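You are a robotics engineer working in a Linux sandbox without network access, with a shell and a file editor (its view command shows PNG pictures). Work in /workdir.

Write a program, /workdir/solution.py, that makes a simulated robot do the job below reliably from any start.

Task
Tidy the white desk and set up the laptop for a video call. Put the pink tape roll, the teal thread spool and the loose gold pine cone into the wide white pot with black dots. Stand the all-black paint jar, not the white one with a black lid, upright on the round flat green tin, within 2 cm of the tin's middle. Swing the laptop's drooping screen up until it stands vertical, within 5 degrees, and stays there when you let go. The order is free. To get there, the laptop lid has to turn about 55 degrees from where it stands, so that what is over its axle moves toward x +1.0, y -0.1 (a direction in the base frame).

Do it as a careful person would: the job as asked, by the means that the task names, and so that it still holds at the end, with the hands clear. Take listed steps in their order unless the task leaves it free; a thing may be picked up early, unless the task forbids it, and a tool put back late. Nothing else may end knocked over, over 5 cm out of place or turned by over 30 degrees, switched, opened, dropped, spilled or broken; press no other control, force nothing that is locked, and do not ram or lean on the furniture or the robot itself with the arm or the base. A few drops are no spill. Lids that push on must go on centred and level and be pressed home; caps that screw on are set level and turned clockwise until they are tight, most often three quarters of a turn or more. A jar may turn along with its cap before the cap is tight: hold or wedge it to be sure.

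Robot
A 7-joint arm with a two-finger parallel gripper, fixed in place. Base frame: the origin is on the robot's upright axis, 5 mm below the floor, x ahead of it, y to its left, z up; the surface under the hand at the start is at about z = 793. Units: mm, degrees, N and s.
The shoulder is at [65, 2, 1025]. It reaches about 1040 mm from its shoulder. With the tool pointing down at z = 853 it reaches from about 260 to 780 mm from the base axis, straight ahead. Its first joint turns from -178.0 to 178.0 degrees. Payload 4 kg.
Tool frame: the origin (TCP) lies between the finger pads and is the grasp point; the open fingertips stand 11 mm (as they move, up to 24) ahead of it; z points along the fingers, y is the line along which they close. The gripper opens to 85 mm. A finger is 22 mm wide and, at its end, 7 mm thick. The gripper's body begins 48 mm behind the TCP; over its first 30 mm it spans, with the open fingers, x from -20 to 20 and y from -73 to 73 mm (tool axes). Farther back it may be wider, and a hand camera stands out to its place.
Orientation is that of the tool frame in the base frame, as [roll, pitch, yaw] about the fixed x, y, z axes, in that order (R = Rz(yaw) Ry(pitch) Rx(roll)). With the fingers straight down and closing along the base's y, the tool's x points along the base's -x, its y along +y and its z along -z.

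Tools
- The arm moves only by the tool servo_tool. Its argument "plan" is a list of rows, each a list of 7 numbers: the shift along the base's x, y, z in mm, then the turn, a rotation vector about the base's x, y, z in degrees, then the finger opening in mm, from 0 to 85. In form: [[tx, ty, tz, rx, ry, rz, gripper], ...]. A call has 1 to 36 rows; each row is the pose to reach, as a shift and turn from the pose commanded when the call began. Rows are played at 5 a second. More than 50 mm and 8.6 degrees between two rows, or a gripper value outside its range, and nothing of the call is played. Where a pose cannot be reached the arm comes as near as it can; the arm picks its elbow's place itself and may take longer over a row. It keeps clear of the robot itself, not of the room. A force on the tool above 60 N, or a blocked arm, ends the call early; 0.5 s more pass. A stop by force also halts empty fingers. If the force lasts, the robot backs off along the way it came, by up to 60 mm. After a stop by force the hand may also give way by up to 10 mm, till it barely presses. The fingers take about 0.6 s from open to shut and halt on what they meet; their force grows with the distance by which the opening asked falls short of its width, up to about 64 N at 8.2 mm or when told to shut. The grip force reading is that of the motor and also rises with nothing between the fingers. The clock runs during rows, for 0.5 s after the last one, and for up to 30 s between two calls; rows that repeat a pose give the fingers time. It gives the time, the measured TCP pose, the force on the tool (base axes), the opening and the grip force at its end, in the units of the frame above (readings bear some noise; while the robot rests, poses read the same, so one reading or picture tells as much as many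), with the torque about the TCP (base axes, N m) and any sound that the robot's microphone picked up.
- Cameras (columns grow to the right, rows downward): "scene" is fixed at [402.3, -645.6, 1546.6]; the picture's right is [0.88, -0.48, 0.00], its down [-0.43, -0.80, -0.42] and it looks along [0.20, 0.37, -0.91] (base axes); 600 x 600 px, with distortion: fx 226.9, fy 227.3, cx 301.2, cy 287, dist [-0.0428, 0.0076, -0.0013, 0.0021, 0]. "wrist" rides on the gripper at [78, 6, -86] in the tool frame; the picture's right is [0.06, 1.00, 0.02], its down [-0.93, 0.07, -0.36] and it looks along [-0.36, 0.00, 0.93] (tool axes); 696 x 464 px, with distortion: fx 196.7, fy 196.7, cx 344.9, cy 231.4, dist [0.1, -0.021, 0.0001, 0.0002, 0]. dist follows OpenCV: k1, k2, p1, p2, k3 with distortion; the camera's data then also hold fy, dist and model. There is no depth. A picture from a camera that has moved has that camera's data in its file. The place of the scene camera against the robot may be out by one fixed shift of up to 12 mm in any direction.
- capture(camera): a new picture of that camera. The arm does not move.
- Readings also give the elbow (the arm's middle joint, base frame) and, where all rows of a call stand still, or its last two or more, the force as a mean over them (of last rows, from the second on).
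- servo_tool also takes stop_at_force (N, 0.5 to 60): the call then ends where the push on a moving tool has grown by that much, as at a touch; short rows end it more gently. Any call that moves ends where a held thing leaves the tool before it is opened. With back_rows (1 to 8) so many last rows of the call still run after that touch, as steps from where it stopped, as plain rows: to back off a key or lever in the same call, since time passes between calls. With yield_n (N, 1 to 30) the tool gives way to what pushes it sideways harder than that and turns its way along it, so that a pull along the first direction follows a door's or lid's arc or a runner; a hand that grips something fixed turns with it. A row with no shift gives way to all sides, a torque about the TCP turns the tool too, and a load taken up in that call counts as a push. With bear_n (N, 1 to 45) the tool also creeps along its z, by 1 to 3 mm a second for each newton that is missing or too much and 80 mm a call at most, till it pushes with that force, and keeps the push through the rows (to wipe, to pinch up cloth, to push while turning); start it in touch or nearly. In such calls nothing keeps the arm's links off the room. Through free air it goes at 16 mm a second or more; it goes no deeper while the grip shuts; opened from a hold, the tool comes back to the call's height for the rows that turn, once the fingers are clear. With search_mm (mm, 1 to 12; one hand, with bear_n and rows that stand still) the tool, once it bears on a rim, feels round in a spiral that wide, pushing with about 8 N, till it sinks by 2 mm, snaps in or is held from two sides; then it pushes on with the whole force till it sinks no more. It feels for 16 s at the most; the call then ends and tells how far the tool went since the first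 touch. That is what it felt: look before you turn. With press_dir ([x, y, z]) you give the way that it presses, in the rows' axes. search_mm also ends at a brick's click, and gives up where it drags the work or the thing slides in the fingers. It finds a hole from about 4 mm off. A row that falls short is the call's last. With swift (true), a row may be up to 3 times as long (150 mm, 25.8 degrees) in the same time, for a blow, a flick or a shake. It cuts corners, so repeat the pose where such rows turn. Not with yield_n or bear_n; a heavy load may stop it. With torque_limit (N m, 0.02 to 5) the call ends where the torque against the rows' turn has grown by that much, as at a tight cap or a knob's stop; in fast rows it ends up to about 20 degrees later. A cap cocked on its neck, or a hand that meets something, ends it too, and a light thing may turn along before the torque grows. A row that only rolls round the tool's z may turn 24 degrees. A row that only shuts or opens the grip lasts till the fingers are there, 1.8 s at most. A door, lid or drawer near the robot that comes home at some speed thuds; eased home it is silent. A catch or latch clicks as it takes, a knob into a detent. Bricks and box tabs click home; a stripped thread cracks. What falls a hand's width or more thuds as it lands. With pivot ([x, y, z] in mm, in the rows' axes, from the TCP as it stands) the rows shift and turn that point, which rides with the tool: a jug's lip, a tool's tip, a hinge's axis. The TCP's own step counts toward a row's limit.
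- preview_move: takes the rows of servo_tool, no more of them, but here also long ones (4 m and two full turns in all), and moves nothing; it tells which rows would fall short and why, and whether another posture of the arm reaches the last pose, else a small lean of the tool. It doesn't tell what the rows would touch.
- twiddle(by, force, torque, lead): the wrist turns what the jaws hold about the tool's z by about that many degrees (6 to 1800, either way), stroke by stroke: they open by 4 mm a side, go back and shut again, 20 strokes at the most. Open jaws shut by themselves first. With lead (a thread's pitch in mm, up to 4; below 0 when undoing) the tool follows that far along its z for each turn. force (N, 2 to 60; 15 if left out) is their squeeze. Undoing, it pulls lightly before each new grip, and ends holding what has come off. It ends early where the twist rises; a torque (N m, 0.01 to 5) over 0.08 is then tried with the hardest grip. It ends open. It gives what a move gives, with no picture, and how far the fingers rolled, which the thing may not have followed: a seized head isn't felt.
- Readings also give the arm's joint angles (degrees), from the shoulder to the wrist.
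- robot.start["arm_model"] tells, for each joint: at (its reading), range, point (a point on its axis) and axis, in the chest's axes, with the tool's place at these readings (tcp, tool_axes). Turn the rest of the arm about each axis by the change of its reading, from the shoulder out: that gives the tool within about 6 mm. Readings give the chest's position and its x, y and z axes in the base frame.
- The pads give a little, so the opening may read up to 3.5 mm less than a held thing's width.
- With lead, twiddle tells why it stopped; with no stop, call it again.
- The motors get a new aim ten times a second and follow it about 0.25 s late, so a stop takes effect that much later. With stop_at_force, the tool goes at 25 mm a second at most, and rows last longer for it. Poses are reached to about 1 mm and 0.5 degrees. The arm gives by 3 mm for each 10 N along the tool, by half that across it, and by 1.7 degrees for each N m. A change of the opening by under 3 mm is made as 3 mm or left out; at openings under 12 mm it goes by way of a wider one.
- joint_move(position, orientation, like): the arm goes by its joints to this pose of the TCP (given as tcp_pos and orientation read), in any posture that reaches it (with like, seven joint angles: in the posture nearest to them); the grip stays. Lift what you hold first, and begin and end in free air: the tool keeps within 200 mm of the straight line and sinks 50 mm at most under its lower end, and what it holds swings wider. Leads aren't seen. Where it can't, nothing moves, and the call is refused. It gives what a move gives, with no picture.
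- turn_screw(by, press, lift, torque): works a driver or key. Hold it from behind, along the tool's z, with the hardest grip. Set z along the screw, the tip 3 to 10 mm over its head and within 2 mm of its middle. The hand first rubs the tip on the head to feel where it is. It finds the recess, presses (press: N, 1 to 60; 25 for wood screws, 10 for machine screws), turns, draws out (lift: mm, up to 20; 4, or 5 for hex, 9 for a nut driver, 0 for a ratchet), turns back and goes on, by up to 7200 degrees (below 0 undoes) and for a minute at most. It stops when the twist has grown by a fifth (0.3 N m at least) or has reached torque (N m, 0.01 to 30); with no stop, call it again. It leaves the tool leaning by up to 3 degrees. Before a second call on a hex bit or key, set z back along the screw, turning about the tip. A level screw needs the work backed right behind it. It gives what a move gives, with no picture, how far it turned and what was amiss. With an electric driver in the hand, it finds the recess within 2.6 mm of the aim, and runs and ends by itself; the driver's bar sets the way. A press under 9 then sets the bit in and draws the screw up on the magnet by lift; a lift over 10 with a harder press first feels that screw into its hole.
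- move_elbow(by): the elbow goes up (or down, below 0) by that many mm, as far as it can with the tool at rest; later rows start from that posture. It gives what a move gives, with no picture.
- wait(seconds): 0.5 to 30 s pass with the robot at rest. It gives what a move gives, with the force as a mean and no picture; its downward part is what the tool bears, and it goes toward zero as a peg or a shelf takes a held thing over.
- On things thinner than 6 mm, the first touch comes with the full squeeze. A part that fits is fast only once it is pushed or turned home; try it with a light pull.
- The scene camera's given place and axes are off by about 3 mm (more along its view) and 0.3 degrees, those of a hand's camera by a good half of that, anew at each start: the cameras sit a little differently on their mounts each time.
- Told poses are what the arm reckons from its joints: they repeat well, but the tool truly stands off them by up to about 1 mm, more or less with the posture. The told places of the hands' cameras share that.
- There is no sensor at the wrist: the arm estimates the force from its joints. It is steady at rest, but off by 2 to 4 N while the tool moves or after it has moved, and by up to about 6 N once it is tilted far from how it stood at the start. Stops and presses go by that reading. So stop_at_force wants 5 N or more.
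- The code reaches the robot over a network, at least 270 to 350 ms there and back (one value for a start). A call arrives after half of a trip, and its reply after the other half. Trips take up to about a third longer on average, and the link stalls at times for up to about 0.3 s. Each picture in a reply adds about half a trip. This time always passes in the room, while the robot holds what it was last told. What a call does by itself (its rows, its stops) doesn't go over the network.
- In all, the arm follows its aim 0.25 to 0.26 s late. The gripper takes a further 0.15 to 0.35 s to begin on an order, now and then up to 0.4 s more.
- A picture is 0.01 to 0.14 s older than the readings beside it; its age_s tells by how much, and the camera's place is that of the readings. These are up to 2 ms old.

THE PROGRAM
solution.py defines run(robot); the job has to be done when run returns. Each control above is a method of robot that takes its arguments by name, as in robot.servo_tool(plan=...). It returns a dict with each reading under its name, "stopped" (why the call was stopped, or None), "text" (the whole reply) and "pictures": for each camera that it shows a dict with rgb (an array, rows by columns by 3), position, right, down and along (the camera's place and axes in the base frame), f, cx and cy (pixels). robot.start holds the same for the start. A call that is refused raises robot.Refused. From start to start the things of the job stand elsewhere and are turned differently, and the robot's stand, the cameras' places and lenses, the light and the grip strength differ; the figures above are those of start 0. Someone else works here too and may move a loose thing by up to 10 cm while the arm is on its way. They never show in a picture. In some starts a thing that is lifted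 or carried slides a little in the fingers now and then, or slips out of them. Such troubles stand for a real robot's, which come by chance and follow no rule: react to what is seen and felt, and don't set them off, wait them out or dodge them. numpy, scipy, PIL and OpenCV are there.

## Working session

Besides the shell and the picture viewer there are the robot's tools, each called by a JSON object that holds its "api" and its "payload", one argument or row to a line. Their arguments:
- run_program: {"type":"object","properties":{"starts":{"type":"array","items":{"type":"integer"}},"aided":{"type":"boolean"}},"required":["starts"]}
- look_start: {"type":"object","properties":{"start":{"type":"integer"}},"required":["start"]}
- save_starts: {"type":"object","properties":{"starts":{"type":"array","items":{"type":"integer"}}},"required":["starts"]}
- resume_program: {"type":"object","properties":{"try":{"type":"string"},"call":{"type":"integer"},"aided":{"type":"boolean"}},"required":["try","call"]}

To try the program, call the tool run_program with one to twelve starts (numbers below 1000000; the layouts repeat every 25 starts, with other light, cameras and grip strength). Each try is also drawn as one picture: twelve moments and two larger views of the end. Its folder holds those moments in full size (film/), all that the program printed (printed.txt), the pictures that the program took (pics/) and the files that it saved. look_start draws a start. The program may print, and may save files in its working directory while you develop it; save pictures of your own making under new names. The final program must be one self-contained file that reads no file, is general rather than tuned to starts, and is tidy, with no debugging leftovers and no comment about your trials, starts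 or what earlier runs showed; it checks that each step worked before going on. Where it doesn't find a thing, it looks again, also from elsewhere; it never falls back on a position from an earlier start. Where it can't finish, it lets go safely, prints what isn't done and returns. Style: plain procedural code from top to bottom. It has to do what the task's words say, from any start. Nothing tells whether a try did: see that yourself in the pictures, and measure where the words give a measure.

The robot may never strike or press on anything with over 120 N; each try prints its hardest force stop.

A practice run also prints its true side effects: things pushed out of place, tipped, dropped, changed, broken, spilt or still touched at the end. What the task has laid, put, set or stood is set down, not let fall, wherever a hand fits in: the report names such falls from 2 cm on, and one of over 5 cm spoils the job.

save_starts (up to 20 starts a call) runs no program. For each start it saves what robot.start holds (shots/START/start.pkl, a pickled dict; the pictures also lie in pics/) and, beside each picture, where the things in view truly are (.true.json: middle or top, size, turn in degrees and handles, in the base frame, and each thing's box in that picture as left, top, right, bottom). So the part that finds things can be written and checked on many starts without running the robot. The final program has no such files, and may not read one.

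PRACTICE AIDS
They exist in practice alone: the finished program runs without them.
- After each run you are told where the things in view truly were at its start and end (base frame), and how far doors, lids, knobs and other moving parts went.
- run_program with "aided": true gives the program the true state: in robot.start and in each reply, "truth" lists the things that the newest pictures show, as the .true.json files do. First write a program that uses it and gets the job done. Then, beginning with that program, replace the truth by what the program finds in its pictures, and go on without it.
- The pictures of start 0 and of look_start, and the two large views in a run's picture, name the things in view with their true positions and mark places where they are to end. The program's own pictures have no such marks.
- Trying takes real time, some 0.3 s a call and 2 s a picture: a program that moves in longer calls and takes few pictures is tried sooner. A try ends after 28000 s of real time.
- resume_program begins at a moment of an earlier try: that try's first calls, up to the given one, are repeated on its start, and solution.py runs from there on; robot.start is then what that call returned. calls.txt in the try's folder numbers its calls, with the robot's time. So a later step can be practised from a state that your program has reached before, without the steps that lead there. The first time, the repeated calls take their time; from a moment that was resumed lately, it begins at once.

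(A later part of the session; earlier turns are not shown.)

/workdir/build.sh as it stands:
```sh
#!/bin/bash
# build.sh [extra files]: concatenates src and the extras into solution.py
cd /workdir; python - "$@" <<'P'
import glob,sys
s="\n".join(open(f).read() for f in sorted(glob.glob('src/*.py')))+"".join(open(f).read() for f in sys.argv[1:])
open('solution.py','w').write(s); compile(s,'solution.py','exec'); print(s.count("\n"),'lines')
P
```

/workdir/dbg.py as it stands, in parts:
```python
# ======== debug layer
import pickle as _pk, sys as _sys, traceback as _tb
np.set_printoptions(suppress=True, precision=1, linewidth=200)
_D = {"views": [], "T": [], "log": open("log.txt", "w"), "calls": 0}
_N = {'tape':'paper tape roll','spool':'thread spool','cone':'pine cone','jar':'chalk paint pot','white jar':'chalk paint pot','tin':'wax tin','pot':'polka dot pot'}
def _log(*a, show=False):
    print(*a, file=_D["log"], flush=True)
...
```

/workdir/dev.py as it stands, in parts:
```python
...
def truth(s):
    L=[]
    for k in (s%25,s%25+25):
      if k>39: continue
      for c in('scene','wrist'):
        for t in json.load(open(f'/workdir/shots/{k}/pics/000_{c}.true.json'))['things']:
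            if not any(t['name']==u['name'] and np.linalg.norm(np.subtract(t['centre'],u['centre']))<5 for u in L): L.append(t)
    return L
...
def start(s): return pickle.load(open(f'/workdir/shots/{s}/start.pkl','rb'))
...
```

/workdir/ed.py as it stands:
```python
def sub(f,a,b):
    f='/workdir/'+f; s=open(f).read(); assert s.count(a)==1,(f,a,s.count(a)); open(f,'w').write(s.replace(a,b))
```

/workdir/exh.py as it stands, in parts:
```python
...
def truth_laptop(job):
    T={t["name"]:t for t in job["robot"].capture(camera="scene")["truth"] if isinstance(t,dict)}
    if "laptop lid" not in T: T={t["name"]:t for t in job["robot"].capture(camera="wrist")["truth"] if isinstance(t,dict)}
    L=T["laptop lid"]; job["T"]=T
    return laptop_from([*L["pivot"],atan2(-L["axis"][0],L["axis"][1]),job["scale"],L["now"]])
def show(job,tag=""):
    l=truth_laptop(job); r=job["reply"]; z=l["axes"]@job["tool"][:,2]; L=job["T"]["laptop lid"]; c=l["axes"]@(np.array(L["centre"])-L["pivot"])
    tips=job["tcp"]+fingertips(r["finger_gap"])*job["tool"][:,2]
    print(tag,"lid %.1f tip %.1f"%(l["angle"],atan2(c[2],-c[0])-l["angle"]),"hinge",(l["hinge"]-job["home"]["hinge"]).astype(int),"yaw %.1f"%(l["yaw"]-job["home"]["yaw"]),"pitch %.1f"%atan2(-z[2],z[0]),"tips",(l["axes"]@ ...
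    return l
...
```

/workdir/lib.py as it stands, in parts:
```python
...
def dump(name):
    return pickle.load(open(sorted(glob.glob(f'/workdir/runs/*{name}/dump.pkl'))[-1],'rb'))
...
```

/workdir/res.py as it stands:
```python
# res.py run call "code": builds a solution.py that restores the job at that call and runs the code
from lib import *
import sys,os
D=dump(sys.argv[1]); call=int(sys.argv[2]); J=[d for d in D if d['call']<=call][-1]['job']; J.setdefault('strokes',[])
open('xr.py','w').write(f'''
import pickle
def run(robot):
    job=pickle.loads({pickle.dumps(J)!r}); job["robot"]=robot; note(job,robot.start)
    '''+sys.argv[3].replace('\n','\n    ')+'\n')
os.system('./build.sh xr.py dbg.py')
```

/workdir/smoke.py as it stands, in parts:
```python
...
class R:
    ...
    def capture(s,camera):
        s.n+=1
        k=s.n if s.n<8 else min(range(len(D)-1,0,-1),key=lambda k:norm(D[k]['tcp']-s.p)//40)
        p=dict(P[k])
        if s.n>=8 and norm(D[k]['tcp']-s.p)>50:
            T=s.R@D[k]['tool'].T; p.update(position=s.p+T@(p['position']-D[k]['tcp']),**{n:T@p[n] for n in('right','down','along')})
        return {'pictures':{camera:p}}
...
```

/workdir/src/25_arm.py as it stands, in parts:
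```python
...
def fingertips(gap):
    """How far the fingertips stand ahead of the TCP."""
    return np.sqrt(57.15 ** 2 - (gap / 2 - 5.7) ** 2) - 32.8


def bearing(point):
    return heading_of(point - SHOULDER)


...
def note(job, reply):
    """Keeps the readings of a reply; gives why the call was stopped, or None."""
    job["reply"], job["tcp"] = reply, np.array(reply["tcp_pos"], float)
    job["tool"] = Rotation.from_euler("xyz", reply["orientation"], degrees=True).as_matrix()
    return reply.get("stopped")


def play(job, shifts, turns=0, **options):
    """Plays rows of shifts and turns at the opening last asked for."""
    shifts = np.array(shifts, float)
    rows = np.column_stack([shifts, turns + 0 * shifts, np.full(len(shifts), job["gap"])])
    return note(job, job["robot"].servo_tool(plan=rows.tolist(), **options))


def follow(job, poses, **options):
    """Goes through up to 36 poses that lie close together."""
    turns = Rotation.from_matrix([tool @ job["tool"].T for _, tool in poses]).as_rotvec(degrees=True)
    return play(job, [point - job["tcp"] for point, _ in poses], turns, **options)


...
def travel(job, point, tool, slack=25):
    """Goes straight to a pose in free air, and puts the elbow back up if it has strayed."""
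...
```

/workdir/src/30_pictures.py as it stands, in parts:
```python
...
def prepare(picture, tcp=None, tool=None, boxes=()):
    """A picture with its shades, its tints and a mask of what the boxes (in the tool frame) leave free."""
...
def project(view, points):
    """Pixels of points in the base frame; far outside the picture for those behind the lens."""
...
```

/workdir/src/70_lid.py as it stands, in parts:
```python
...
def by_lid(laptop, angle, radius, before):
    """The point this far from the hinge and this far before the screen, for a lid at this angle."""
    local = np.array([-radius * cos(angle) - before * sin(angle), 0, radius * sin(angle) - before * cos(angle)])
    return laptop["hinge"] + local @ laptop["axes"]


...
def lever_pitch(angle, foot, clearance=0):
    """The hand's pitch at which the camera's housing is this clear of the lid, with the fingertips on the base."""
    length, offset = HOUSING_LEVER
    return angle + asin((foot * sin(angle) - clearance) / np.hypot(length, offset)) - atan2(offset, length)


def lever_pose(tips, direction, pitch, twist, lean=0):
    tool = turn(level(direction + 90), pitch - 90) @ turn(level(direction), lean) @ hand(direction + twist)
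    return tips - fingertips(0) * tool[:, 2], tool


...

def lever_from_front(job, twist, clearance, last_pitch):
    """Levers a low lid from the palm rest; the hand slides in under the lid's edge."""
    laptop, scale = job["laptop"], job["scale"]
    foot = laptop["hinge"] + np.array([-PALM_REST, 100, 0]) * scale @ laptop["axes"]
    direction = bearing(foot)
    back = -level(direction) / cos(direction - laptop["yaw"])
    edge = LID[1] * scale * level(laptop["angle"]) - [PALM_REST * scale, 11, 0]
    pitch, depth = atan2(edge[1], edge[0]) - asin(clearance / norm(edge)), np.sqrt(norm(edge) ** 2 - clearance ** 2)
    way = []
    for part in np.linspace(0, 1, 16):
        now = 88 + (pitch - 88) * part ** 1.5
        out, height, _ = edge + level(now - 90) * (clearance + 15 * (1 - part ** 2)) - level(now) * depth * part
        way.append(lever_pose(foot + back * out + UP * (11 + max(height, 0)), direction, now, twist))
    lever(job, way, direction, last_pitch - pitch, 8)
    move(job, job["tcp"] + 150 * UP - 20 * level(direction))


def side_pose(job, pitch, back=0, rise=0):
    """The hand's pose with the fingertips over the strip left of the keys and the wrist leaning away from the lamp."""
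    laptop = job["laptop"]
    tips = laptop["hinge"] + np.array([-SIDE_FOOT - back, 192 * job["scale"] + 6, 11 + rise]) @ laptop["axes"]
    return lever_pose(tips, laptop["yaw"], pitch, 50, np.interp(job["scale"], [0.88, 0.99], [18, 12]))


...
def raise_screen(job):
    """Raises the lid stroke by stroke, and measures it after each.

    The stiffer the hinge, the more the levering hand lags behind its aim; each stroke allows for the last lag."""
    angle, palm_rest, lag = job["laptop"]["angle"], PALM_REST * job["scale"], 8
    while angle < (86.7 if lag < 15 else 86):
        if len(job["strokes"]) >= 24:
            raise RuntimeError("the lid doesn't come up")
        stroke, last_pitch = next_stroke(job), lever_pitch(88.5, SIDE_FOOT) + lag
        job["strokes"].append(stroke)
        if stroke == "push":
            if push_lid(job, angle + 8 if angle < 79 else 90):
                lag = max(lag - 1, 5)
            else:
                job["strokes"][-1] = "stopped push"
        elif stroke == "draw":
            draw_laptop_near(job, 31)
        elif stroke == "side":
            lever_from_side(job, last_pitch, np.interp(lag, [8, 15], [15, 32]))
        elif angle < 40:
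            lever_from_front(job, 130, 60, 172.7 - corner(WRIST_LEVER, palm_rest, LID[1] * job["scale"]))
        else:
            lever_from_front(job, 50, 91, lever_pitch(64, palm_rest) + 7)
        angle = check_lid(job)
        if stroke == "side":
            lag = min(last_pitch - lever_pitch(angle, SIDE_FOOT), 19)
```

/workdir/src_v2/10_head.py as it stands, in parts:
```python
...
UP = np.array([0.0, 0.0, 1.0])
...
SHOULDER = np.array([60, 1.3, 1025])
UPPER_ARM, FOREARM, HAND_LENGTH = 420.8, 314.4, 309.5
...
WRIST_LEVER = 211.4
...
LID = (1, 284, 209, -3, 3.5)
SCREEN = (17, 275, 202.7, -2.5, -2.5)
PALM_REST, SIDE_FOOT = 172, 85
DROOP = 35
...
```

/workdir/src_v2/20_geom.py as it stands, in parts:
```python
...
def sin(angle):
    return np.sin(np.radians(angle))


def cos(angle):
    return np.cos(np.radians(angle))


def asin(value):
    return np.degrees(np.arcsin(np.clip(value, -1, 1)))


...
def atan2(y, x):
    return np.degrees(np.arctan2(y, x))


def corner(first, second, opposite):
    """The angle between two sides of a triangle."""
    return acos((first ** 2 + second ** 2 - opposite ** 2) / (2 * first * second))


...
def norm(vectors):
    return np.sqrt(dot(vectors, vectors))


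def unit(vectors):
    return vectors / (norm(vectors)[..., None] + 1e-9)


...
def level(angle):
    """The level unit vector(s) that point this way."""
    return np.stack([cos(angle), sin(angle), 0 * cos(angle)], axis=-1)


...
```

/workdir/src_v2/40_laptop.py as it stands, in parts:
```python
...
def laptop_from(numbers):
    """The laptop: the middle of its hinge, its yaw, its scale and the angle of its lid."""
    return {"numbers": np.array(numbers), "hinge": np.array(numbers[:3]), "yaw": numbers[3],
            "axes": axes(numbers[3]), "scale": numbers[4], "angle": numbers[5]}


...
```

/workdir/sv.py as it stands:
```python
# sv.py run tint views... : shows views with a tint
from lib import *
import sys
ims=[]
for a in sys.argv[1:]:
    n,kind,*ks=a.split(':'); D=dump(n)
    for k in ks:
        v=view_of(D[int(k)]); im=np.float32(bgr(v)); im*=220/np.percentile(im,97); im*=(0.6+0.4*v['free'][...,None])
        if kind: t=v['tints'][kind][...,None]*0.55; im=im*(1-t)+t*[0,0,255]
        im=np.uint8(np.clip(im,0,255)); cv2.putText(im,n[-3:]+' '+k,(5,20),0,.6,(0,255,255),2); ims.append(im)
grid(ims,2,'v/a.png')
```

```bash
cd /workdir && p(){ awk -v a=$2 -v b=$3 '$1+0>=a&&$1+0<=b{f=1} $1+0>b{exit} f' runs/054_start$1/log.txt | sed -E 's/<put_in_pot//; s/ \[[-0-9]+(, [-0-9]+){6}\]//' | cut -c1-130; echo; }; p 407 110 118; p 412 117 125; p 413 110 118; for s in 407 412 413; do grep "spot tape" runs/054_start$s/log.txt | awk 'NF>8' | sed -E 's/spot tape \[[^]]*\]//' | cut -c1-22 | tr '\n' ' '; echo; done; grep -h "set_gap<pick_up<stand" runs/05[14]*/log.txt | awk '{print $11"/"$12}' | tr '\n' ' '
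```

```text
   110 s travel<pick_up t361 [572, 73, 991] [0, -1, 2] 85.1 0.0  
   111 s move<pick_up t363 [573, 73, 920] [-2, 2, 1] 85.1 0.0  
spot tape [29] 0.83 [572, 68, 774] [0. 0. 1.] 
   113 s move<pick_up t365 [572, 68, 921] [1, 2, 1] 67.2 0.2  
   114 s feel<pick_up t372 [572, 67, 783] [0, 1, 2] 67.2 0.2 stopped in row 30: the force on the tool changed by as much as was as
   115 s move<pick_up t373 [573, 68, 790] [0, 0, -1] 67.2 0.0  
   116 s set_gap<pick_up t375 [573, 68, 790] [0, 0, -2] 41.2 0.0  
   117 s set_gap<pick_up t376 [573, 68, 790] [0, 0, -2] 37.3 0.1  
   118 s set_gap<pick_up t378 [573, 68, 790] [0, 0, -2] 33.1 0.1  

   117 s travel<pick_up t370 [513, 235, 1008] [-1, 0, -1] 85.0 0.1  
   118 s move<pick_up t371 [511, 234, 937] [-1, -1, 0] 85.0 0.1  
spot tape [25] 0.84 [513, 229, 790] [0. 0. 1.] 
   120 s move<pick_up t374 [514, 229, 938] [-1, 0, -1] 67.2 0.0  
   121 s feel<pick_up t381 [513, 229, 797] [-2, -1, 1] 67.2 0.6 stopped in row 30: the force on the tool changed by as much as was
   122 s move<pick_up t382 [514, 228, 804] [-1, -1, -2] 67.2 0.0  
   123 s set_gap<pick_up t384 [513, 228, 804] [-1, -1, -2] 41.3 0.1  
   124 s set_gap<pick_up t385 [513, 228, 804] [-1, -1, -2] 37.1 0.1  
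   125 s set_gap<pick_up t387 [513, 228, 804] [-1, -1, -2] 33.2 0.1  

   110 s move<pick_up t383 [466, 64, 956] [-1, -1, -2] 85.2 0.1  
spot tape [27] 0.83 [465, 62, 809] [0. 0. 1.] 
   112 s move<pick_up t385 [465, 62, 957] [-1, 0, 1] 69.2 0.0  
   113 s feel<pick_up t392 [464, 62, 819] [-3, 1, 1] 69.6 0.5 stopped in row 30: the force on the tool changed by as much as was a
   114 s move<pick_up t394 [465, 62, 827] [-1, 0, -2] 69.2 0.1  
   115 s set_gap<pick_up t395 [465, 62, 827] [-2, 1, -2] 43.2 0.1  
   116 s set_gap<pick_up t397 [465, 62, 827] [-2, 1, -2] 39.2 0.0  
   117 s set_gap<pick_up t398 [465, 62, 827] [-2, 1, -2] 35.2 0.1  
   118 s set_gap<pick_up t400 [465, 62, 827] [-2, 1, -2] 31.2 0.1  

 0.71 [572, 73, 774] [  0.83 [572, 68, 774] [  0.78 [594, 132, 774]   0.78 [594, 132, 774]   0.82 [593, 128, 774]  
 0.81 [512, 234, 790]   0.84 [513, 229, 790]   0.70 [496, 142, 790]   0.70 [496, 142, 790]   0.83 [496, 138, 790]  
 0.75 [468, 65, 809] [  0.84 [465, 63, 809] [  0.74 [467, 65, 809] [  0.83 [465, 62, 809] [  0.63 [543, 23, 809] [  0.63 [543, 23, 809] [  0.62 [543, 23, 809] [  0.81 [542, 21, 809] [ 
58.8/28.4 58.8/35.8 64.9/30.4 64.9/50.9 57.7/41.0 63.9/21.1 63.9/34.2 65.9/38.7 65.1/26.4 65.1/49.7 63.2/21.3 63.2/27.5 64.4/77.8 65.2/19.3 65.2/38.1 66.0/26.7 66.0/45.7 60.0/32.4 64.8/19.2 64.8/19.8 65.2/57.0 64.9/46.7 63.8/42.6 63.2/30.1 63.2/29.6 58.8/36.4 
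```

```bash
cd /workdir && python sv.py start407::56:60
```

```text
(no output)
```

View /workdir/v/a.png

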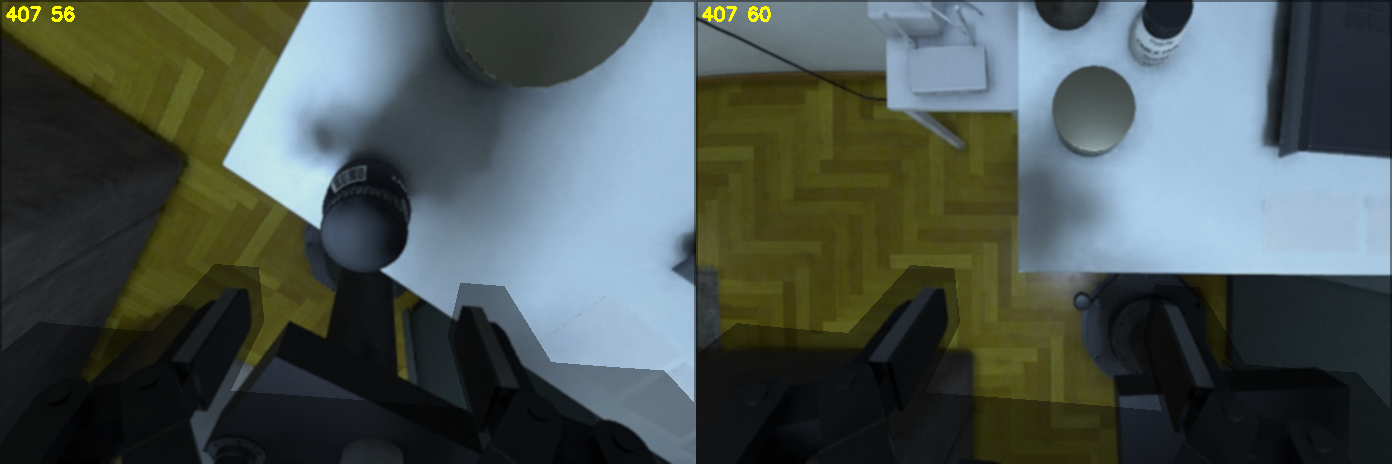

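```bash
cd /workdir && cat > seg.sh <<'E'
#!/bin/bash
# seg.sh run first last
awk -v a=$2 -v b=$3 '$1+0>=a&&$1+0<=b{f=1} $1+0>b{exit} f' $(ls -d runs/*$1 | tail -1)/log.txt | sed -E 's/<put_in_pot//; s/<stand_jar_on_tin//; s/lever_from_//' | cut -c1-${4:-160}
E
chmod +x seg.sh; ./seg.sh start415 40 52; grep "spot spool" runs/054_start415/log.txt | awk '$0!~/ 0\.[01]/' | cut -c1-80; python sv.py start415::10:11:12:13
```

```text
   41 s travel<lever<front t132 [521, 32, 1026] [0, -2, 0] 0.0 27.0 [15, 21, 16, 85, -6, 73, 55]  
   42 j take_posture<travel<lever<front t134 [522, 31, 1026] [2, -2, 0] 0.0 26.5 [5, 21, 1, 84, 0, 73, 50]  
   43 s lever<front t138 [640, 40, 853] [-1, -1, 3] 0.0 26.5 [4, 35, 0, 119, 0, -15, 50]  
   44 s lever<front t140 [640, 40, 848] [-8, -2, 16] 0.0 26.2 [4, 36, 0, 120, 0, -17, 50]  
   45 s lever<front t142 [646, 41, 847] [-11, -2, 44] 0.0 26.5 [5, 37, 1, 120, 0, -21, 50]  
   46 s lever<front t149 [650, 43, 848] [-2, -2, 3] 0.0 26.7 [2, 44, -2, 80, 0, 49, 51] stopped in row 30: the arm was blocked (hand on something outside); th 
   47 s lever<front t152 [643, 43, 848] [-3, -1, 48] 0.0 26.4 [2, 37, -2, 100, 1, 20, 51]  
   48 s lever<front t154 [632, 42, 856] [0, -2, 0] 0.0 27.0 [2, 36, -2, 99, 1, 25, 51]  
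   49 s move<lever<front t155 [562, 37, 916] [-2, -2, 1] 0.0 26.4 [0, 23, -4, 109, 0, 29, 51]  
   50 s move<front t157 [542, 36, 1066] [-1, -2, 2] 0.0 26.2 [0, 10, -5, 95, 0, 55, 51]  
   51 s travel<check_lid t160 [435, -187, 1218] [0, -2, 3] 85.2 0.1 [-23, -5, 19, 88, -22, 72, 47]  
spot spool [15, 16, 17, 18] 0.43 [429, 197, 759] [0. 0. 1.] 
spot spool [20, 21, 22, 23] 0.42 [428, 197, 759] [0. 0. 1.] 
spot spool [25, 26, 27, 28] 0.43 [429, 198, 759] [0. 0. 1.] 
spot spool [32, 33, 34, 35] 0.43 [429, 197, 759] [0. 0. 1.] 
spot spool [36] 0.47 [430, 199, 759] [0. 0. 1.] 
spot spool [62, 63] 0.43 [676, -527, 759] [0. 0. 1.] 
```

View /workdir/v/a.png

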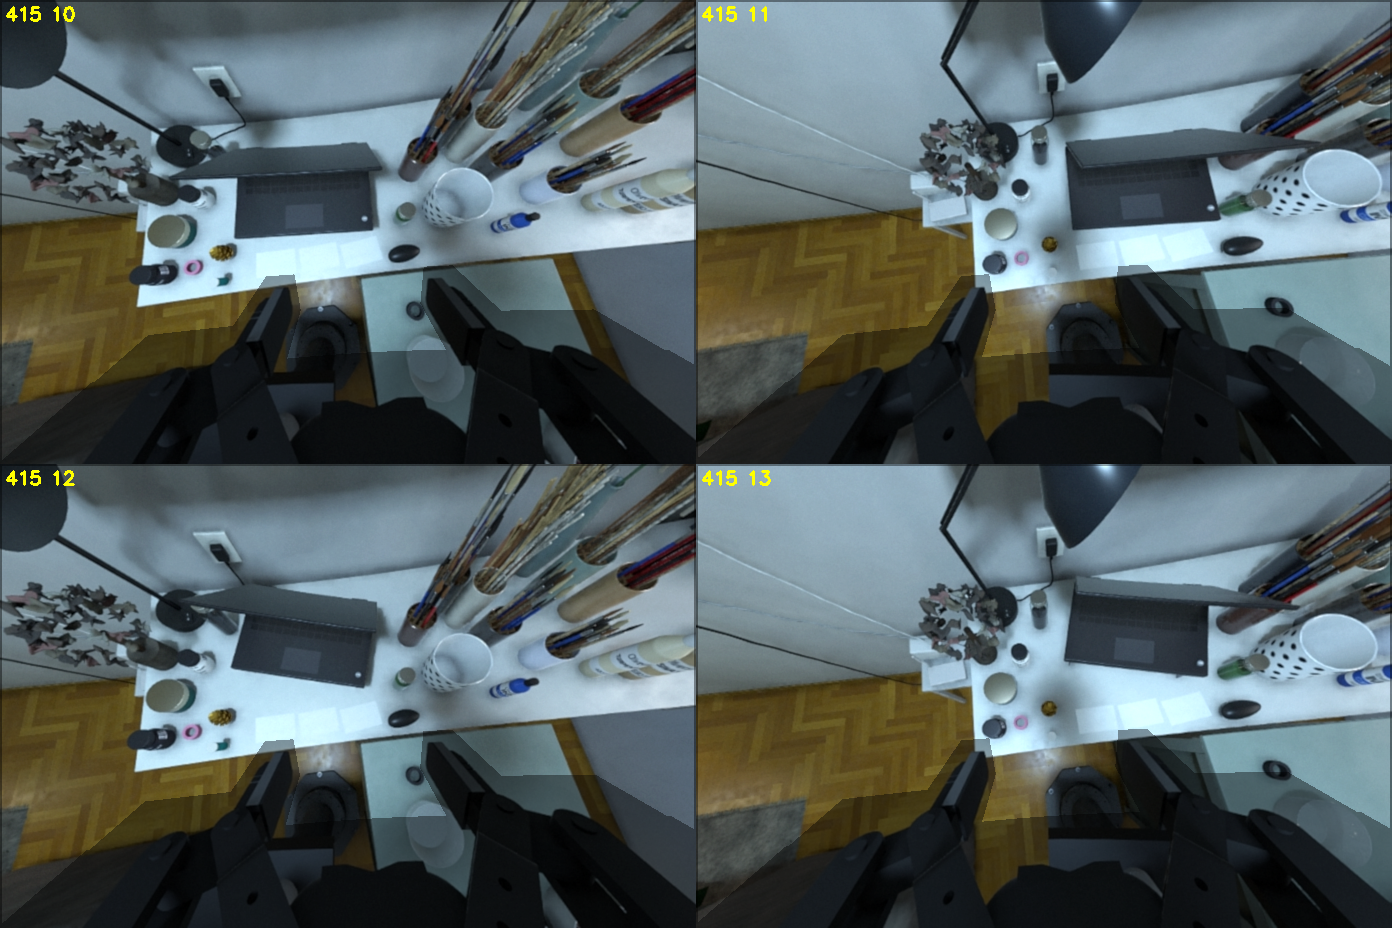

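```bash
cd /workdir && sed -i "s#os.system('./build.sh xr.py dbg.py')#os.system('./build.sh exh.py xr.py dbg.py')#" res.py && cat >> exh.py <<'E'
def snap(job,name):
    v=prepare(job["robot"].capture(camera="scene")["pictures"]["scene"]); u,w=project(v,(job["tcp"]-110*job["tool"][:,2])[None])[0].astype(int)
    im=cv2.copyMakeBorder(np.uint8(np.clip(v["colour"][...,::-1],0,1)**.55*255),80,80,80,80,0)[w+20:w+140,u+10:u+150]
    job.setdefault("ims",[]).append(cv2.resize(im,None,fx=3,fy=3,interpolation=cv2.INTER_CUBIC)); cv2.imwrite("snap.png",np.hstack(job["ims"]))
def slow_lever(job, way, direction, swing, pull):
    job["gap"]=0; travel(job,*way[0],slack=5); follow(job,way[1:]); show(job,"in"); snap(job,"in")
    for force in (15,44): play(job,[0*UP]*6,bear_n=force,press_dir=[0,0,-1])
    back,axle,rows=-level(direction),level(direction+90),np.arange(1,6)[:,None]
    for k in range(job["steps"]):
        play(job,0*rows*UP,axle*rows*job["step"]/5,pivot=(fingertips(0)*job["tool"][:,2]).tolist(),bear_n=45,press_dir=(back*sin(22)-UP*cos(22)).tolist())
        l=show(job,k); e=by_lid(l,l["angle"],LID[1]*job["scale"],0)-job["tcp"]-fingertips(0)*job["tool"][:,2]
        a=-e@job["tool"][:,2]; n=unit(np.cross(l["axes"][1],job["tool"][:,2])); e-=l["axes"][1]*(e@l["axes"][1]); print("   edge along %.0f off %.0f"%(-e@job["tool"][:,2],abs(e@n)))
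        if k in job["snaps"]: snap(job,k)
E
python res.py start415 41 'global lever
lever=slow_lever; check_lid(job); job.update(steps=7,step=6,snaps=(1,4))
lever_from_front(job, 50, 91, 90)'
```

```text
1250 lines
```

{"api": "resume_program", "payload": {
  "try": "054_start415",
  "call": 39,
  "aided": true
}}

```text
start 415: the program ran to its end; ended at 175 s after 30 calls; force stops 0; side effects: the hand isn't clear of laptop lid; picture: runs/055_start415/film.png
truly, at the start (base frame, mm): paper tape roll middle [476.0, 294.0, 741.0], turned 9.0 degrees; polka dot pot middle [651.0, -481.0, 794.0], turned -96.0 degrees; thread spool middle [431.0, 199.0, 761.0], turned 59.0 degrees; pine cone middle [515.0, 204.0, 765.0], turned -28.0 degrees; chalk paint pot middle [459.0, 368.0, 770.0], turned -89.0 degrees; wax tin middle [582.0, 355.0, 756.0], turned -86.0 degrees; laptop lid middle [713.0, -50.0, 902.0], turned to 35.0 degrees (shut 0.0, open 125.0)
truly, at the end (base frame, mm): paper tape roll middle [476.0, 294.0, 741.0], turned 9.0 degrees; polka dot pot middle [651.0, -481.0, 794.0], turned -96.0 degrees; thread spool middle [431.0, 199.0, 761.0], turned 59.0 degrees; pine cone middle [515.0, 204.0, 765.0], turned -28.0 degrees; chalk paint pot middle [459.0, 368.0, 770.0], turned -89.0 degrees; wax tin middle [582.0, 355.0, 756.0], turned -86.0 degrees; laptop lid middle [750.0, -48.0, 919.0], turned to 44.6 degrees (shut 0.0, open 125.0); laptop middle [711.0, -47.0, 814.0], turned -92.0 degrees; laptop riser middle [704.0, -48.0, 769.0], turned -91.0 degrees; note slip middle [482.0, 54.0, 734.0], its own corners [[437.0, 110.0, 734.0], [450.0, -11.0, 734.0], [527.0, -3.0, 734.0], [514.0, 118.0, 734.0]], 100% lying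 open; note slip middle [497.0, -82.0, 734.0], its own corners [[448.0, -29.0, 734.0], [469.0, -148.0, 734.0], [546.0, -135.0, 734.0], [524.0, -15.0, 734.0]], 100% lying open; bead jar middle [824.0, 227.0, 798.0], turned -84.0 degrees; chalk paint pot middle [689.0, 291.0, 770.0], turned -84.0 degrees; acrylic paint bottle middle [876.0, 75.0, 1241.0], turned -115.0 degrees; acrylic paint bottle middle [885.0, 34.0, 1241.0], turned -76.0 degrees; acrylic paint bottle middle [875.0, 117.0, 1241.0], turned -116.0 degrees
truly, parts that move: laptop lid turns from 0 (shut) to 125 (open) degrees: 35 at the start, 34.9 to 44.6 on the way, 44.6 at the end; laptop power key slides from 0 (shut) to 3 (open) mm: -0 at the start, -0 to -0 on the way, -0 at the end
in lid 43.8 tip 0.3 hinge [5 0 3] yaw -0.3 pitch 48.5 tips [-163   91    7] F [-2 -3  2] M [0.2 0.1 0.4] 0.0 
0 lid 43.6 tip 0.2 hinge [12 -2  3] yaw -0.8 pitch 50.7 tips [-162   93    3] F [-9 -2 51] M [-0.2 -0.1 -0. ] 0.0 
   edge along 155 off 91
1 lid 43.6 tip -0.1 hinge [12 -2  3] yaw -0.8 pitch 56.0 tips [-161   93    2] F [-7 -3 50] M [-0.1 -0.7  0.2] 0.0 
   edge along 164 off 76
STOP 19 slow_lever<lever_from_front stopped in row 5: the arm was blocked (hand on something outside); the
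2 lid 43.6 tip 0.2 hinge [14 -2  3] yaw -1.4 pitch 55.3 tips [-161   92    2] F [-1 -2  2] M [0.2 0.1 0.2] 0.0 row 5: the arm was blocked (hand on something out
   edge along 163 off 78
3 lid 43.6 tip -0.1 hinge [14 -2  3] yaw -2.0 pitch 56.7 tips [-163   91    2] F [-7 -2 34] M [ 0.2 -2.3  0.4] 0.0 
   edge along 164 off 76
STOP 23 slow_lever<lever_from_front stopped in row 5: the arm was blocked (hand on something outside); the
4 lid 43.6 tip 0.5 hinge [13 -2  3] yaw -2.0 pitch 57.1 tips [-163   92    2] F [-1 -2  4] M [0.2 0.1 0.2] 0.0 row 5: the arm was blocked (hand on something out
   edge along 164 off 75
5 lid 43.6 tip 0.2 hinge [16 -3  3] yaw -2.6 pitch 58.9 tips [-168   92    2] F [-6 -3 32] M [ 0.4 -2.3  0.5] 0.0 
   edge along 164 off 74
STOP 28 slow_lever<lever_from_front stopped in row 5: the arm was blocked (hand on something outside); the
6 lid 43.6 tip -0.1 hinge [16 -3  3] yaw -2.6 pitch 59.8 tips [-172   92    2] F [ 0 -3  3] M [0.3 0.3 0.3] 0.0 row 5: the arm was blocked (hand on something out
   edge along 164 off 74
 ['screen']
```

View /workdir/runs/055_start415/snap.png

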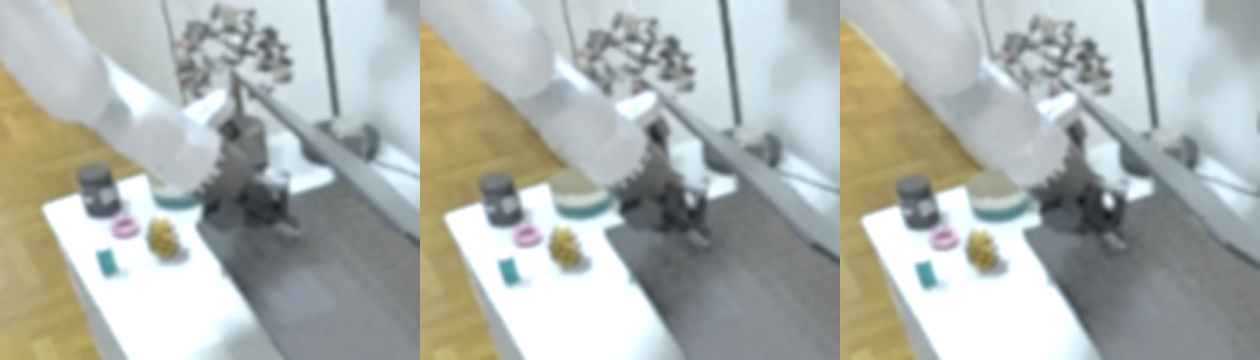

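```bash
cd /workdir && grep -n "^lid" -B1 runs/054_start412/log.txt | grep -A1 -E "^[0-9]+- " | cut -c1-40 | sed -n 7,12p; python res.py 054_start415 41 'job["home"]=job["laptop"]
if robot.start["tcp_pos"][2]>1245: job=dict(pickle.loads(OTHER),robot=robot); note(job,robot.start)
check_lid(job)
for extra in (9,18):
    lever_from_front(job, 130, 60, extra+172.7 - corner(WRIST_LEVER, PALM_REST*job["scale"], LID[1] * job["scale"])); check_lid(job)'; python - <<'E'
from lib import *
import os
J=[d for d in dump('054_start412') if d['call']<=41][-1]['job']; open('xr.py','a').write('OTHER=%r\n'%pickle.dumps(J)); os.system('./build.sh exh.py xr.py dbg.py')
E
./seg.sh 054_start412 38 41 100; ./seg.sh 054_start415 39 39 100
```

```text
19-   25 j take_posture<travel<check_lid
20:lid 35.2 [4, 0]
--
34-   41 j take_posture<travel<check_lid
35:lid 41.6 [4, 0]
--
1252 lines
1253 lines
   38 j take_posture<travel<check_lid t117 [350, -244, 1268] [-1, -2, 0] 85.0 0.1 [-60, -5, 6, 82, -
   40 s travel<check_lid t123 [346, 181, 1267] [-2, -1, -1] 85.0 0.1 [-5, -20, -38, 88, 8, 77, -33] 
   41 j take_posture<travel<check_lid t127 [346, 181, 1268] [-3, -2, 0] 85.0 0.1 [60, -14, -1, 89, 3
lid 41.6 [4, 0]
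   39 j take_posture<travel<check_lid t126 [418, 209, 1218] [-1, -3, 3] 85.2 0.0 [39, -5, -6, 89, 22
lid 44.2 [2, 0]
```

{"api": "resume_program", "payload": {
  "try": "054_start415",
  "call": 39
}}

```text
start 415: the program ran to its end; ended at 228 s after 36 calls; force stops 1, the hardest at 70 N; side effects: laptop riser was pushed out of place; picture: runs/056_start415/film.png
truly, at the start (base frame, mm): paper tape roll middle [476.0, 294.0, 741.0], turned 9.0 degrees; polka dot pot middle [651.0, -481.0, 794.0], turned -96.0 degrees; thread spool middle [431.0, 199.0, 761.0], turned 59.0 degrees; pine cone middle [515.0, 204.0, 765.0], turned -28.0 degrees; chalk paint pot middle [459.0, 368.0, 770.0], turned -89.0 degrees; wax tin middle [582.0, 355.0, 756.0], turned -86.0 degrees; laptop lid middle [713.0, -50.0, 902.0], turned to 35.0 degrees (shut 0.0, open 125.0)
truly, at the end (base frame, mm): paper tape roll middle [476.0, 294.0, 741.0], turned 9.0 degrees; polka dot pot middle [651.0, -481.0, 794.0], turned -96.0 degrees; thread spool middle [431.0, 199.0, 761.0], turned 59.0 degrees; pine cone middle [515.0, 204.0, 765.0], turned -28.0 degrees; chalk paint pot middle [459.0, 368.0, 770.0], turned -89.0 degrees; wax tin middle [582.0, 355.0, 756.0], turned -86.0 degrees; laptop lid middle [792.0, -48.0, 926.0], turned to 49.0 degrees (shut 0.0, open 125.0)
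truly, parts that move: laptop lid turns from 0 (shut) to 125 (open) degrees: 35 at the start, 35 to 49.1 on the way, 49 at the end; laptop power key slides from 0 (shut) to 3 (open) mm: -0 at the start, -0 to -0 on the way, -0 at the end
STOP 12 lever<lever_from_front stopped in row 27: the force on the tool passed its limit at 70 N (the
STOP 27 lever<lever_from_front stopped in row 30: the arm was blocked; the commanded pose is now the 
F 46.3 [14,2];F 48.8 [56,1] ['screen']
```

{"api": "resume_program", "payload": {
  "try": "054_start412",
  "call": 41
}}

```text
start 412: the program ran to its end; ended at 255 s after 38 calls; force stops 1, the hardest at 64 N; side effects: none; picture: runs/057_start412/film.png
truly, at the start (base frame, mm): paper tape roll middle [514.0, 231.0, 787.0], turned 133.0 degrees; polka dot pot middle [545.0, -563.0, 845.0], turned -89.0 degrees; thread spool middle [337.0, 244.0, 809.0], turned -118.0 degrees; pine cone middle [431.0, 240.0, 813.0], turned -161.0 degrees; chalk paint pot middle [383.0, 344.0, 818.0], turned 119.0 degrees; wax tin middle [509.0, 338.0, 803.0], turned -88.0 degrees; laptop lid middle [645.0, -112.0, 960.0], turned to 35.0 degrees (shut 0.0, open 125.0); laptop middle [619.0, -112.0, 865.0], turned -90.0 degrees; laptop power key middle [512.0, -295.0, 876.0], slid to -0.0 (shut 0.0, open 3.0); note slip middle [412.0, -138.0, 780.0], its own corners [[362.0, -80.0, 780.0], [380.0, -209.0, 780.0], [463.0, -196.0, 780.0], [444.0, -68.0, 780.0]], 100% lying open; note slip middle [401.0, 7.0, 780.0], its own corners [[354.0, 69.0, 780.0], [364.0, -61.0, 780.0], [448.0, -55.0, 780.0], [438.0, 75.0, 780.0]], 100% lying open; laptop riser middle [617.0, -112.0, 818.0], turned -90.0 degrees
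truly, at the end (base frame, mm): paper tape roll middle [514.0, 231.0, 787.0], turned 133.0 degrees; polka dot pot middle [545.0, -563.0, 845.0], turned -89.0 degrees; thread spool middle [337.0, 244.0, 809.0], turned -118.0 degrees; pine cone middle [431.0, 240.0, 813.0], turned -161.0 degrees; chalk paint pot middle [383.0, 344.0, 818.0], turned 119.0 degrees; wax tin middle [509.0, 338.0, 803.0], turned -88.0 degrees; laptop lid middle [712.0, -114.0, 992.0], turned to 53.5 degrees (shut 0.0, open 125.0)
truly, parts that move: laptop lid turns from 0 (shut) to 125 (open) degrees: 35 at the start, 34.9 to 53.5 on the way, 53.5 at the end; laptop power key slides from 0 (shut) to 3 (open) mm: -0 at the start, -0 to -0 on the way, -0 at the end
STOP 28 lever<lever_from_front stopped in row 30: the force on the tool passed its limit at 64 N (the
F 47.8 [5,1];F 54.0 [35,0] ['screen']
```

```bash
cd /workdir && cat >> exh.py <<'E'
def profile_lever(job, way, direction, swing, pull):
    job["gap"]=0; travel(job,*way[0],slack=5); follow(job,way[1:])
    for force in (15,44): play(job,[0*UP]*6,bear_n=force,press_dir=[0,0,-1])
    back,axle,rows=-level(direction),level(direction+90),np.arange(1,3)[:,None]
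    for k in range(job["steps"]):
        play(job,0*rows*UP,axle*rows*job["step"]/2,pivot=(fingertips(0)*job["tool"][:,2]).tolist(),bear_n=45,press_dir=(back*sin(10)-UP*cos(10)).tolist())
        l=truth_laptop(job); e=by_lid(l,l["angle"],LID[1]*job["scale"],3)-job["tcp"]-fingertips(0)*job["tool"][:,2]
        n=unit(np.cross(l["axes"][1],job["tool"][:,2])); e-=l["axes"][1]*(e@l["axes"][1])
        print("%.1f: %.0f/%.0f x%.0f M%.1f"%(l["angle"],-e@job["tool"][:,2],abs(e@n),(l["hinge"]-job["home"]["hinge"])[0],job["reply"]["torque"][1]),end="; ")
    print()
E
./seg.sh 054_start407 13 17 60; python res.py 054_start407 17 'global lever
lever=profile_lever; job.update(steps=19,step=2.2); job["scale"]=0.975; job["laptop"]=truth_laptop(job); job["home"]=job["laptop"]
lever_from_front(job, 130, 60, 90)'
```

```text
   13 s travel<find_laptop t40 [388, 279, 1110] [1, 1, 1] 85
   15 s travel<find_laptop t44 [357, 30, 1112] [1, 2, 4] 85.
lid 35.2 [0, 0]
   17 s travel<push_lid t47 [452, -190, 1037] [2, -1, 3] 0.0
1260 lines
```

{"api": "resume_program", "payload": {
  "try": "054_start407",
  "call": 14,
  "aided": true
}}

```text
start 407: the program crashed; ended at 90 s after 45 calls; force stops 0; side effects: the hand isn't clear of laptop lid; picture: runs/058_start407/film.png
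truly, at the start (base frame, mm): paper tape roll middle [574.0, 71.0, 774.0], turned -3.0 degrees; polka dot pot middle [397.0, -652.0, 830.0], turned -18.0 degrees; thread spool middle [394.0, 132.0, 795.0], turned 151.0 degrees; pine cone middle [453.0, 103.0, 799.0], turned -159.0 degrees; chalk paint pot middle [412.0, 245.0, 804.0], turned 35.0 degrees; wax tin middle [574.0, 241.0, 789.0], turned -107.0 degrees; laptop lid middle [639.0, -207.0, 945.0], turned to 35.0 degrees (shut 0.0, open 125.0); laptop power key middle [485.0, -369.0, 862.0], slid to -0.0 (shut 0.0, open 3.0); laptop middle [614.0, -204.0, 851.0], turned -97.0 degrees; note slip middle [407.0, -202.0, 766.0], its own corners [[365.0, -138.0, 766.0], [366.0, -267.0, 766.0], [449.0, -266.0, 766.0], [447.0, -137.0, 766.0]], 100% lying open; laptop riser middle [610.0, -203.0, 804.0], turned -97.0 degrees; note slip middle [398.0, -346.0, 766.0], its own corners [[352.0, -285.0, 766.0], [363.0, -413.0, 766.0], [445.0, -406.0, 766.0], [434.0, -278.0, 766.0]], 100% lying open; note slip middle [415.0, -58.0, 766.0], its own corners [[378.0, 8.0, 766.0], [370.0, -120.0, 766.0], [452.0, -125.0, 766.0], [460.0, 3.0, 766.0]], 100% lying open; paper tape roll middle [205.0, -458.0, 825.0], turned -93.0 degrees; bead jar middle [510.0, -492.0, 815.0], turned -146.0 degrees; computer mouse middle [396.0, -489.0, 784.0], turned -60.0 degrees
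truly, at the end (base frame, mm): paper tape roll middle [574.0, 71.0, 774.0], turned -3.0 degrees; polka dot pot middle [397.0, -652.0, 830.0], turned -18.0 degrees; thread spool middle [394.0, 132.0, 795.0], turned 151.0 degrees; pine cone middle [453.0, 103.0, 799.0], turned -159.0 degrees; chalk paint pot middle [412.0, 245.0, 804.0], turned 35.0 degrees; wax tin middle [574.0, 241.0, 789.0], turned -107.0 degrees; laptop lid middle [684.0, -213.0, 985.0], turned to 59.5 degrees (shut 0.0, open 125.0); laptop middle [616.0, -204.0, 851.0], turned -97.0 degrees; laptop riser middle [611.0, -203.0, 804.0], turned -97.0 degrees; note slip middle [415.0, -58.0, 766.0], its own corners [[378.0, 8.0, 766.0], [370.0, -120.0, 766.0], [452.0, -125.0, 766.0], [460.0, 3.0, 766.0]], 100% lying open; note slip middle [407.0, -202.0, 766.0], its own corners [[365.0, -138.0, 766.0], [366.0, -267.0, 766.0], [449.0, -266.0, 766.0], [447.0, -137.0, 766.0]], 100% lying open; laptop power key middle [486.0, -368.0, 862.0], slid to -0.0 (shut 0.0, open 3.0); bead jar middle [812.0, 54.0, 834.0], turned -54.0 degrees; chalk paint pot middle [672.0, 153.0, 804.0], turned -93.0 degrees; note slip middle [398.0, -346.0, 766.0], its own corners [[352.0, -285.0, 766.0], [363.0, -413.0, 766.0], [445.0, -406.0, 766.0], [434.0, -278.0, 766.0]], 100% lying open; acrylic paint bottle middle [830.0, -105.0, 1301.0], turned -125.0 degrees
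truly, parts that move: laptop lid turns from 0 (shut) to 125 (open) degrees: 35 at the start, 34.8 to 59.5 on the way, 59.5 at the end; laptop power key slides from 0 (shut) to 3 (open) mm: -0 at the start, -0 to -0 on the way, -0 at the end
34.9: 153/62 x0 M0.5; 34.8: 156/56 x0 M0.4; 34.8: 159/50 x0 M0.2; 34.8: 161/43 x0 M0.1; 34.8: 162/39 x0 M-0.2; 35.5: 165/39 x0 M-0.6; 36.7: 168/39 x0 M-1.1; 38.0: 173/38 x0 M-1.1; 39.6: 177/39 x1 M-1.1; 41.1: 182/39 x1 M-1.1; 42.8: 187/39 x1 M-1.3; 44.5: 192/39 x1 M-1.1; 46.0: 197/38 x1 M-1.0; 47.7: 203/37 x1 M-1.1; 49.2: 208/36 x1 M-0.8; 51.1: 214/36 x1 M-1.3; 54.9: 225/37 x1 M0.2; 57.2: 232/37 x1 M0.4; 59.3: 239/36 x1 M0.4; 
 []
Traceback (most recent call last):
  File "solution.py", line 1257, in run
    try: _run(_Robot(robot))
         ~~~~^^^^^^^^^^^^^^^
  File "solution.py", line 1201, in run
    lever_from_front(job, 130, 60, 90)
    ~~~~~~~~~~~~~~~~^^^^^^^^^^^^^^^^^^
  File "solution.py", line 1219, in g
    r = f(*a, **k); after(r, *a, **k); return r
  File "solution.py", line 785, in lever_from_front
    move(job, job["tcp"] + 150 * UP - 20 * level(direction))
    ~~~~^^^^^^^^^^^^^^^^^^^^^^^^^^^^^^^^^^^^^^^^^^^^^^^^^^^^
  File "solution.py", line 224, in move
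    raise RuntimeError(f"a move ended early ({stopped or 'out of reach'})")
RuntimeError: a move ended early (out of reach)
```

```bash
cd /workdir && python - <<'E'
from ed import sub
s=open('src/70_lid.py').read(); i=s.index('def lever_from_front'); j=s.index('    pitch, depth = atan2(edge[1]')
s=s[:i]+'''def lever_from_front(job):
    """Levers a low lid; the hand slides in under its edge.

    First the wrist lifts that edge. Then the camera's housing takes over, which has to pass under the edge:
    with the fingertips on the palm rest if there is room, else with them farther in, beside the keys."""
    laptop, scale = job["laptop"], job["scale"]
    foot, aside, top = PALM_REST * scale, 100 * scale, LID[1] * scale * level(laptop["angle"]) - [0, 11, 0]
    if top[1] < 164:
        twist, clearance, last_pitch = 130, 60, 172.7 - corner(WRIST_LEVER, foot, LID[1] * scale)
    elif norm(top - [foot, 0, 0]) > 187:
        twist, clearance, last_pitch = 50, 91, lever_pitch(64, foot) + 7
    else:
        foot, aside = top[0] - np.sqrt(192 ** 2 - top[1] ** 2), BESIDE_KEYS * scale + 6
        twist, clearance, last_pitch = -50, 91, lever_pitch(55, foot) + 7
    tips, edge = laptop["hinge"] + np.array([-foot, aside, 11]) @ laptop["axes"], top - [foot, 0, 0]
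    direction = bearing(tips)
    back = -level(direction) / cos(direction - laptop["yaw"])
'''+s[j:]
open('src/70_lid.py','w').write(s)
sub('src/70_lid.py','lever_pose(foot + back * out + UP * (11 + max(height, 0)), direction','lever_pose(tips + back * out + UP * max(height, 0), direction')
sub('src/70_lid.py','192 * job["scale"] + 6, 11 + rise','BESIDE_KEYS * job["scale"] + 6, 11 + rise')
sub('src/70_lid.py','''        elif angle < 40:
            lever_from_front(job, 130, 60, 172.7 - corner(WRIST_LEVER, palm_rest, LID[1] * job["scale"]))
        else:
            lever_from_front(job, 50, 91, lever_pitch(64, palm_rest) + 7)
''','''        else:
            lever_from_front(job)
''')
sub('src/70_lid.py','angle, palm_rest, lag = job["laptop"]["angle"], PALM_REST * job["scale"], 8','angle, lag = job["laptop"]["angle"], 8')
sub('src/10_head.py','PALM_REST, SIDE_FOOT = 172, 85','PALM_REST, SIDE_FOOT, BESIDE_KEYS = 172, 85, 192')
E
cat > t40.py <<'E'
from lib import *
import lib
for s in range(25):
    L=[t for t in dev.truth(s) if t['name']=='laptop lid'][0]; yaw=atan2(-L["axis"][0],L["axis"][1]); h=np.array(L['pivot'],float); sc=norm(h-L['centre'])/142.5
    o=[]
    def lv(job,way,direction,swing,pull):
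        sp=[norm(p-HAND_LENGTH*t[:,2]-SHOULDER) for p,t in way]; p,t=way[-1]; c=job['laptop']['axes']@(p+t@[70,45*np.sign(t[2,1]),-150]-h)
        o.append('d%.0f span %.0f p%.0f in%.0f'%(direction-yaw,min(sp),asin(-t[2,2]),209*sc-c[1])); job['tcp']=p
    lib.lever=lv; lib.move=lambda *a,**k:0
    lever_from_front({'laptop':laptop_from([*h,yaw,sc,asin(176/284/sc)]),'scale':sc})
    print(s,'%.2f'%sc,*o,end='; ')
E
python t40.py
cat > res2.py <<'E'
# res2.py "code" run:call ... : restores the job whose tcp matches
from lib import *
import sys,os
Js=[]
for a in sys.argv[2:]:
    n,c=a.split(':'); J=[d for d in dump(n) if d['call']<=int(c)+1][-1]['job']; J.setdefault('strokes',[]); Js.append(J)
open('xr.py','w').write(f'''
import pickle
def run(robot):
    job=min(pickle.loads({pickle.dumps(Js)!r}),key=lambda j:norm(j["tcp"]-robot.start["tcp_pos"])); job["robot"]=robot; note(job,robot.start)
    '''+sys.argv[1].replace('\n','\n    ')+'\n')
os.system('./build.sh exh.py xr.py dbg.py')
E
python res2.py 'check_lid(job); raise_screen(job)' 054_start415:39 054_start412:41
```

```text
0 1.00 d3 span 301 p31 in40; 1 0.91 d6 span 296 p31 in45; 2 0.98 d3 span 299 p31 in41; 3 0.98 d6 span 319 p31 in47; 4 1.01 d6 span 367 p31 in46; 5 1.02 d4 span 379 p31 in44; 6 1.00 d5 span 315 p31 in44; 7 0.98 d6 span 309 p31 in47; 8 1.01 d8 span 366 p31 in51; 9 1.01 d5 span 342 p31 in46; 10 0.89 d4 span 319 p31 in42; 11 0.92 d2 span 325 p31 in38; 12 0.99 d8 span 295 p31 in50; 13 1.01 d1 span 290 p31 in38; 14 1.02 d6 span 331 p31 in48; 15 0.93 d9 span 369 p31 in51; 16 1.00 d8 span 339 p31 in51; 17 1.02 d6 span 331 p31 in47; 18 1.01 d5 span 308 p31 in44; 19 0.98 d5 span 319 p31 in45; 20 0.89 d3 span 285 p31 in40; 21 0.99 d1 span 320 p31 in38; 22 0.99 d3 span 316 p31 in41; 23 0.90 d4 span 316 p31 in41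; 24 0.92 d2 span 368 p31 in39; 1266 lines
```

{"api": "resume_program", "payload": {
  "try": "054_start415",
  "call": 39
}}

```text
start 415: the program ran to its end; ended at 430 s after 108 calls; force stops 1, the hardest at 65 N; side effects: none; picture: runs/059_start415/film.png
truly, at the start (base frame, mm): paper tape roll middle [476.0, 294.0, 741.0], turned 9.0 degrees; polka dot pot middle [651.0, -481.0, 794.0], turned -96.0 degrees; thread spool middle [431.0, 199.0, 761.0], turned 59.0 degrees; pine cone middle [515.0, 204.0, 765.0], turned -28.0 degrees; chalk paint pot middle [459.0, 368.0, 770.0], turned -89.0 degrees; wax tin middle [582.0, 355.0, 756.0], turned -86.0 degrees; laptop lid middle [713.0, -50.0, 902.0], turned to 35.0 degrees (shut 0.0, open 125.0)
truly, at the end (base frame, mm): paper tape roll middle [476.0, 294.0, 741.0], turned 9.0 degrees; polka dot pot middle [651.0, -481.0, 794.0], turned -96.0 degrees; thread spool middle [431.0, 199.0, 761.0], turned 59.0 degrees; pine cone middle [515.0, 204.0, 765.0], turned -28.0 degrees; chalk paint pot middle [459.0, 368.0, 770.0], turned -89.0 degrees; wax tin middle [582.0, 355.0, 756.0], turned -86.0 degrees; laptop lid middle [790.0, -42.0, 958.0], turned to 88.2 degrees (shut 0.0, open 125.0)
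truly, parts that move: laptop lid turns from 0 (shut) to 125 (open) degrees: 35 at the start, 35 to 88.2 on the way, 88.2 at the end; laptop power key slides from 0 (shut) to 3 (open) mm: -0 at the start, -0 to -0 on the way, -0 at the end; arm lamp switch turns from -9 (shut) to 9 (open) degrees: -9 at the start, -9 to -9 on the way, -9 at the end
STOP 99 lever<lever_from_side stopped in row 30: the force on the tool passed its limit at 65 N (the
F 45.7 [13,3];F 47.6 [20,4];F 52.7 [24,5];F 61.1 [21,5];D 60.9 [-32,-1];S 83.5 [-24,4];S 88.3 [-26,5] ['screen']
```

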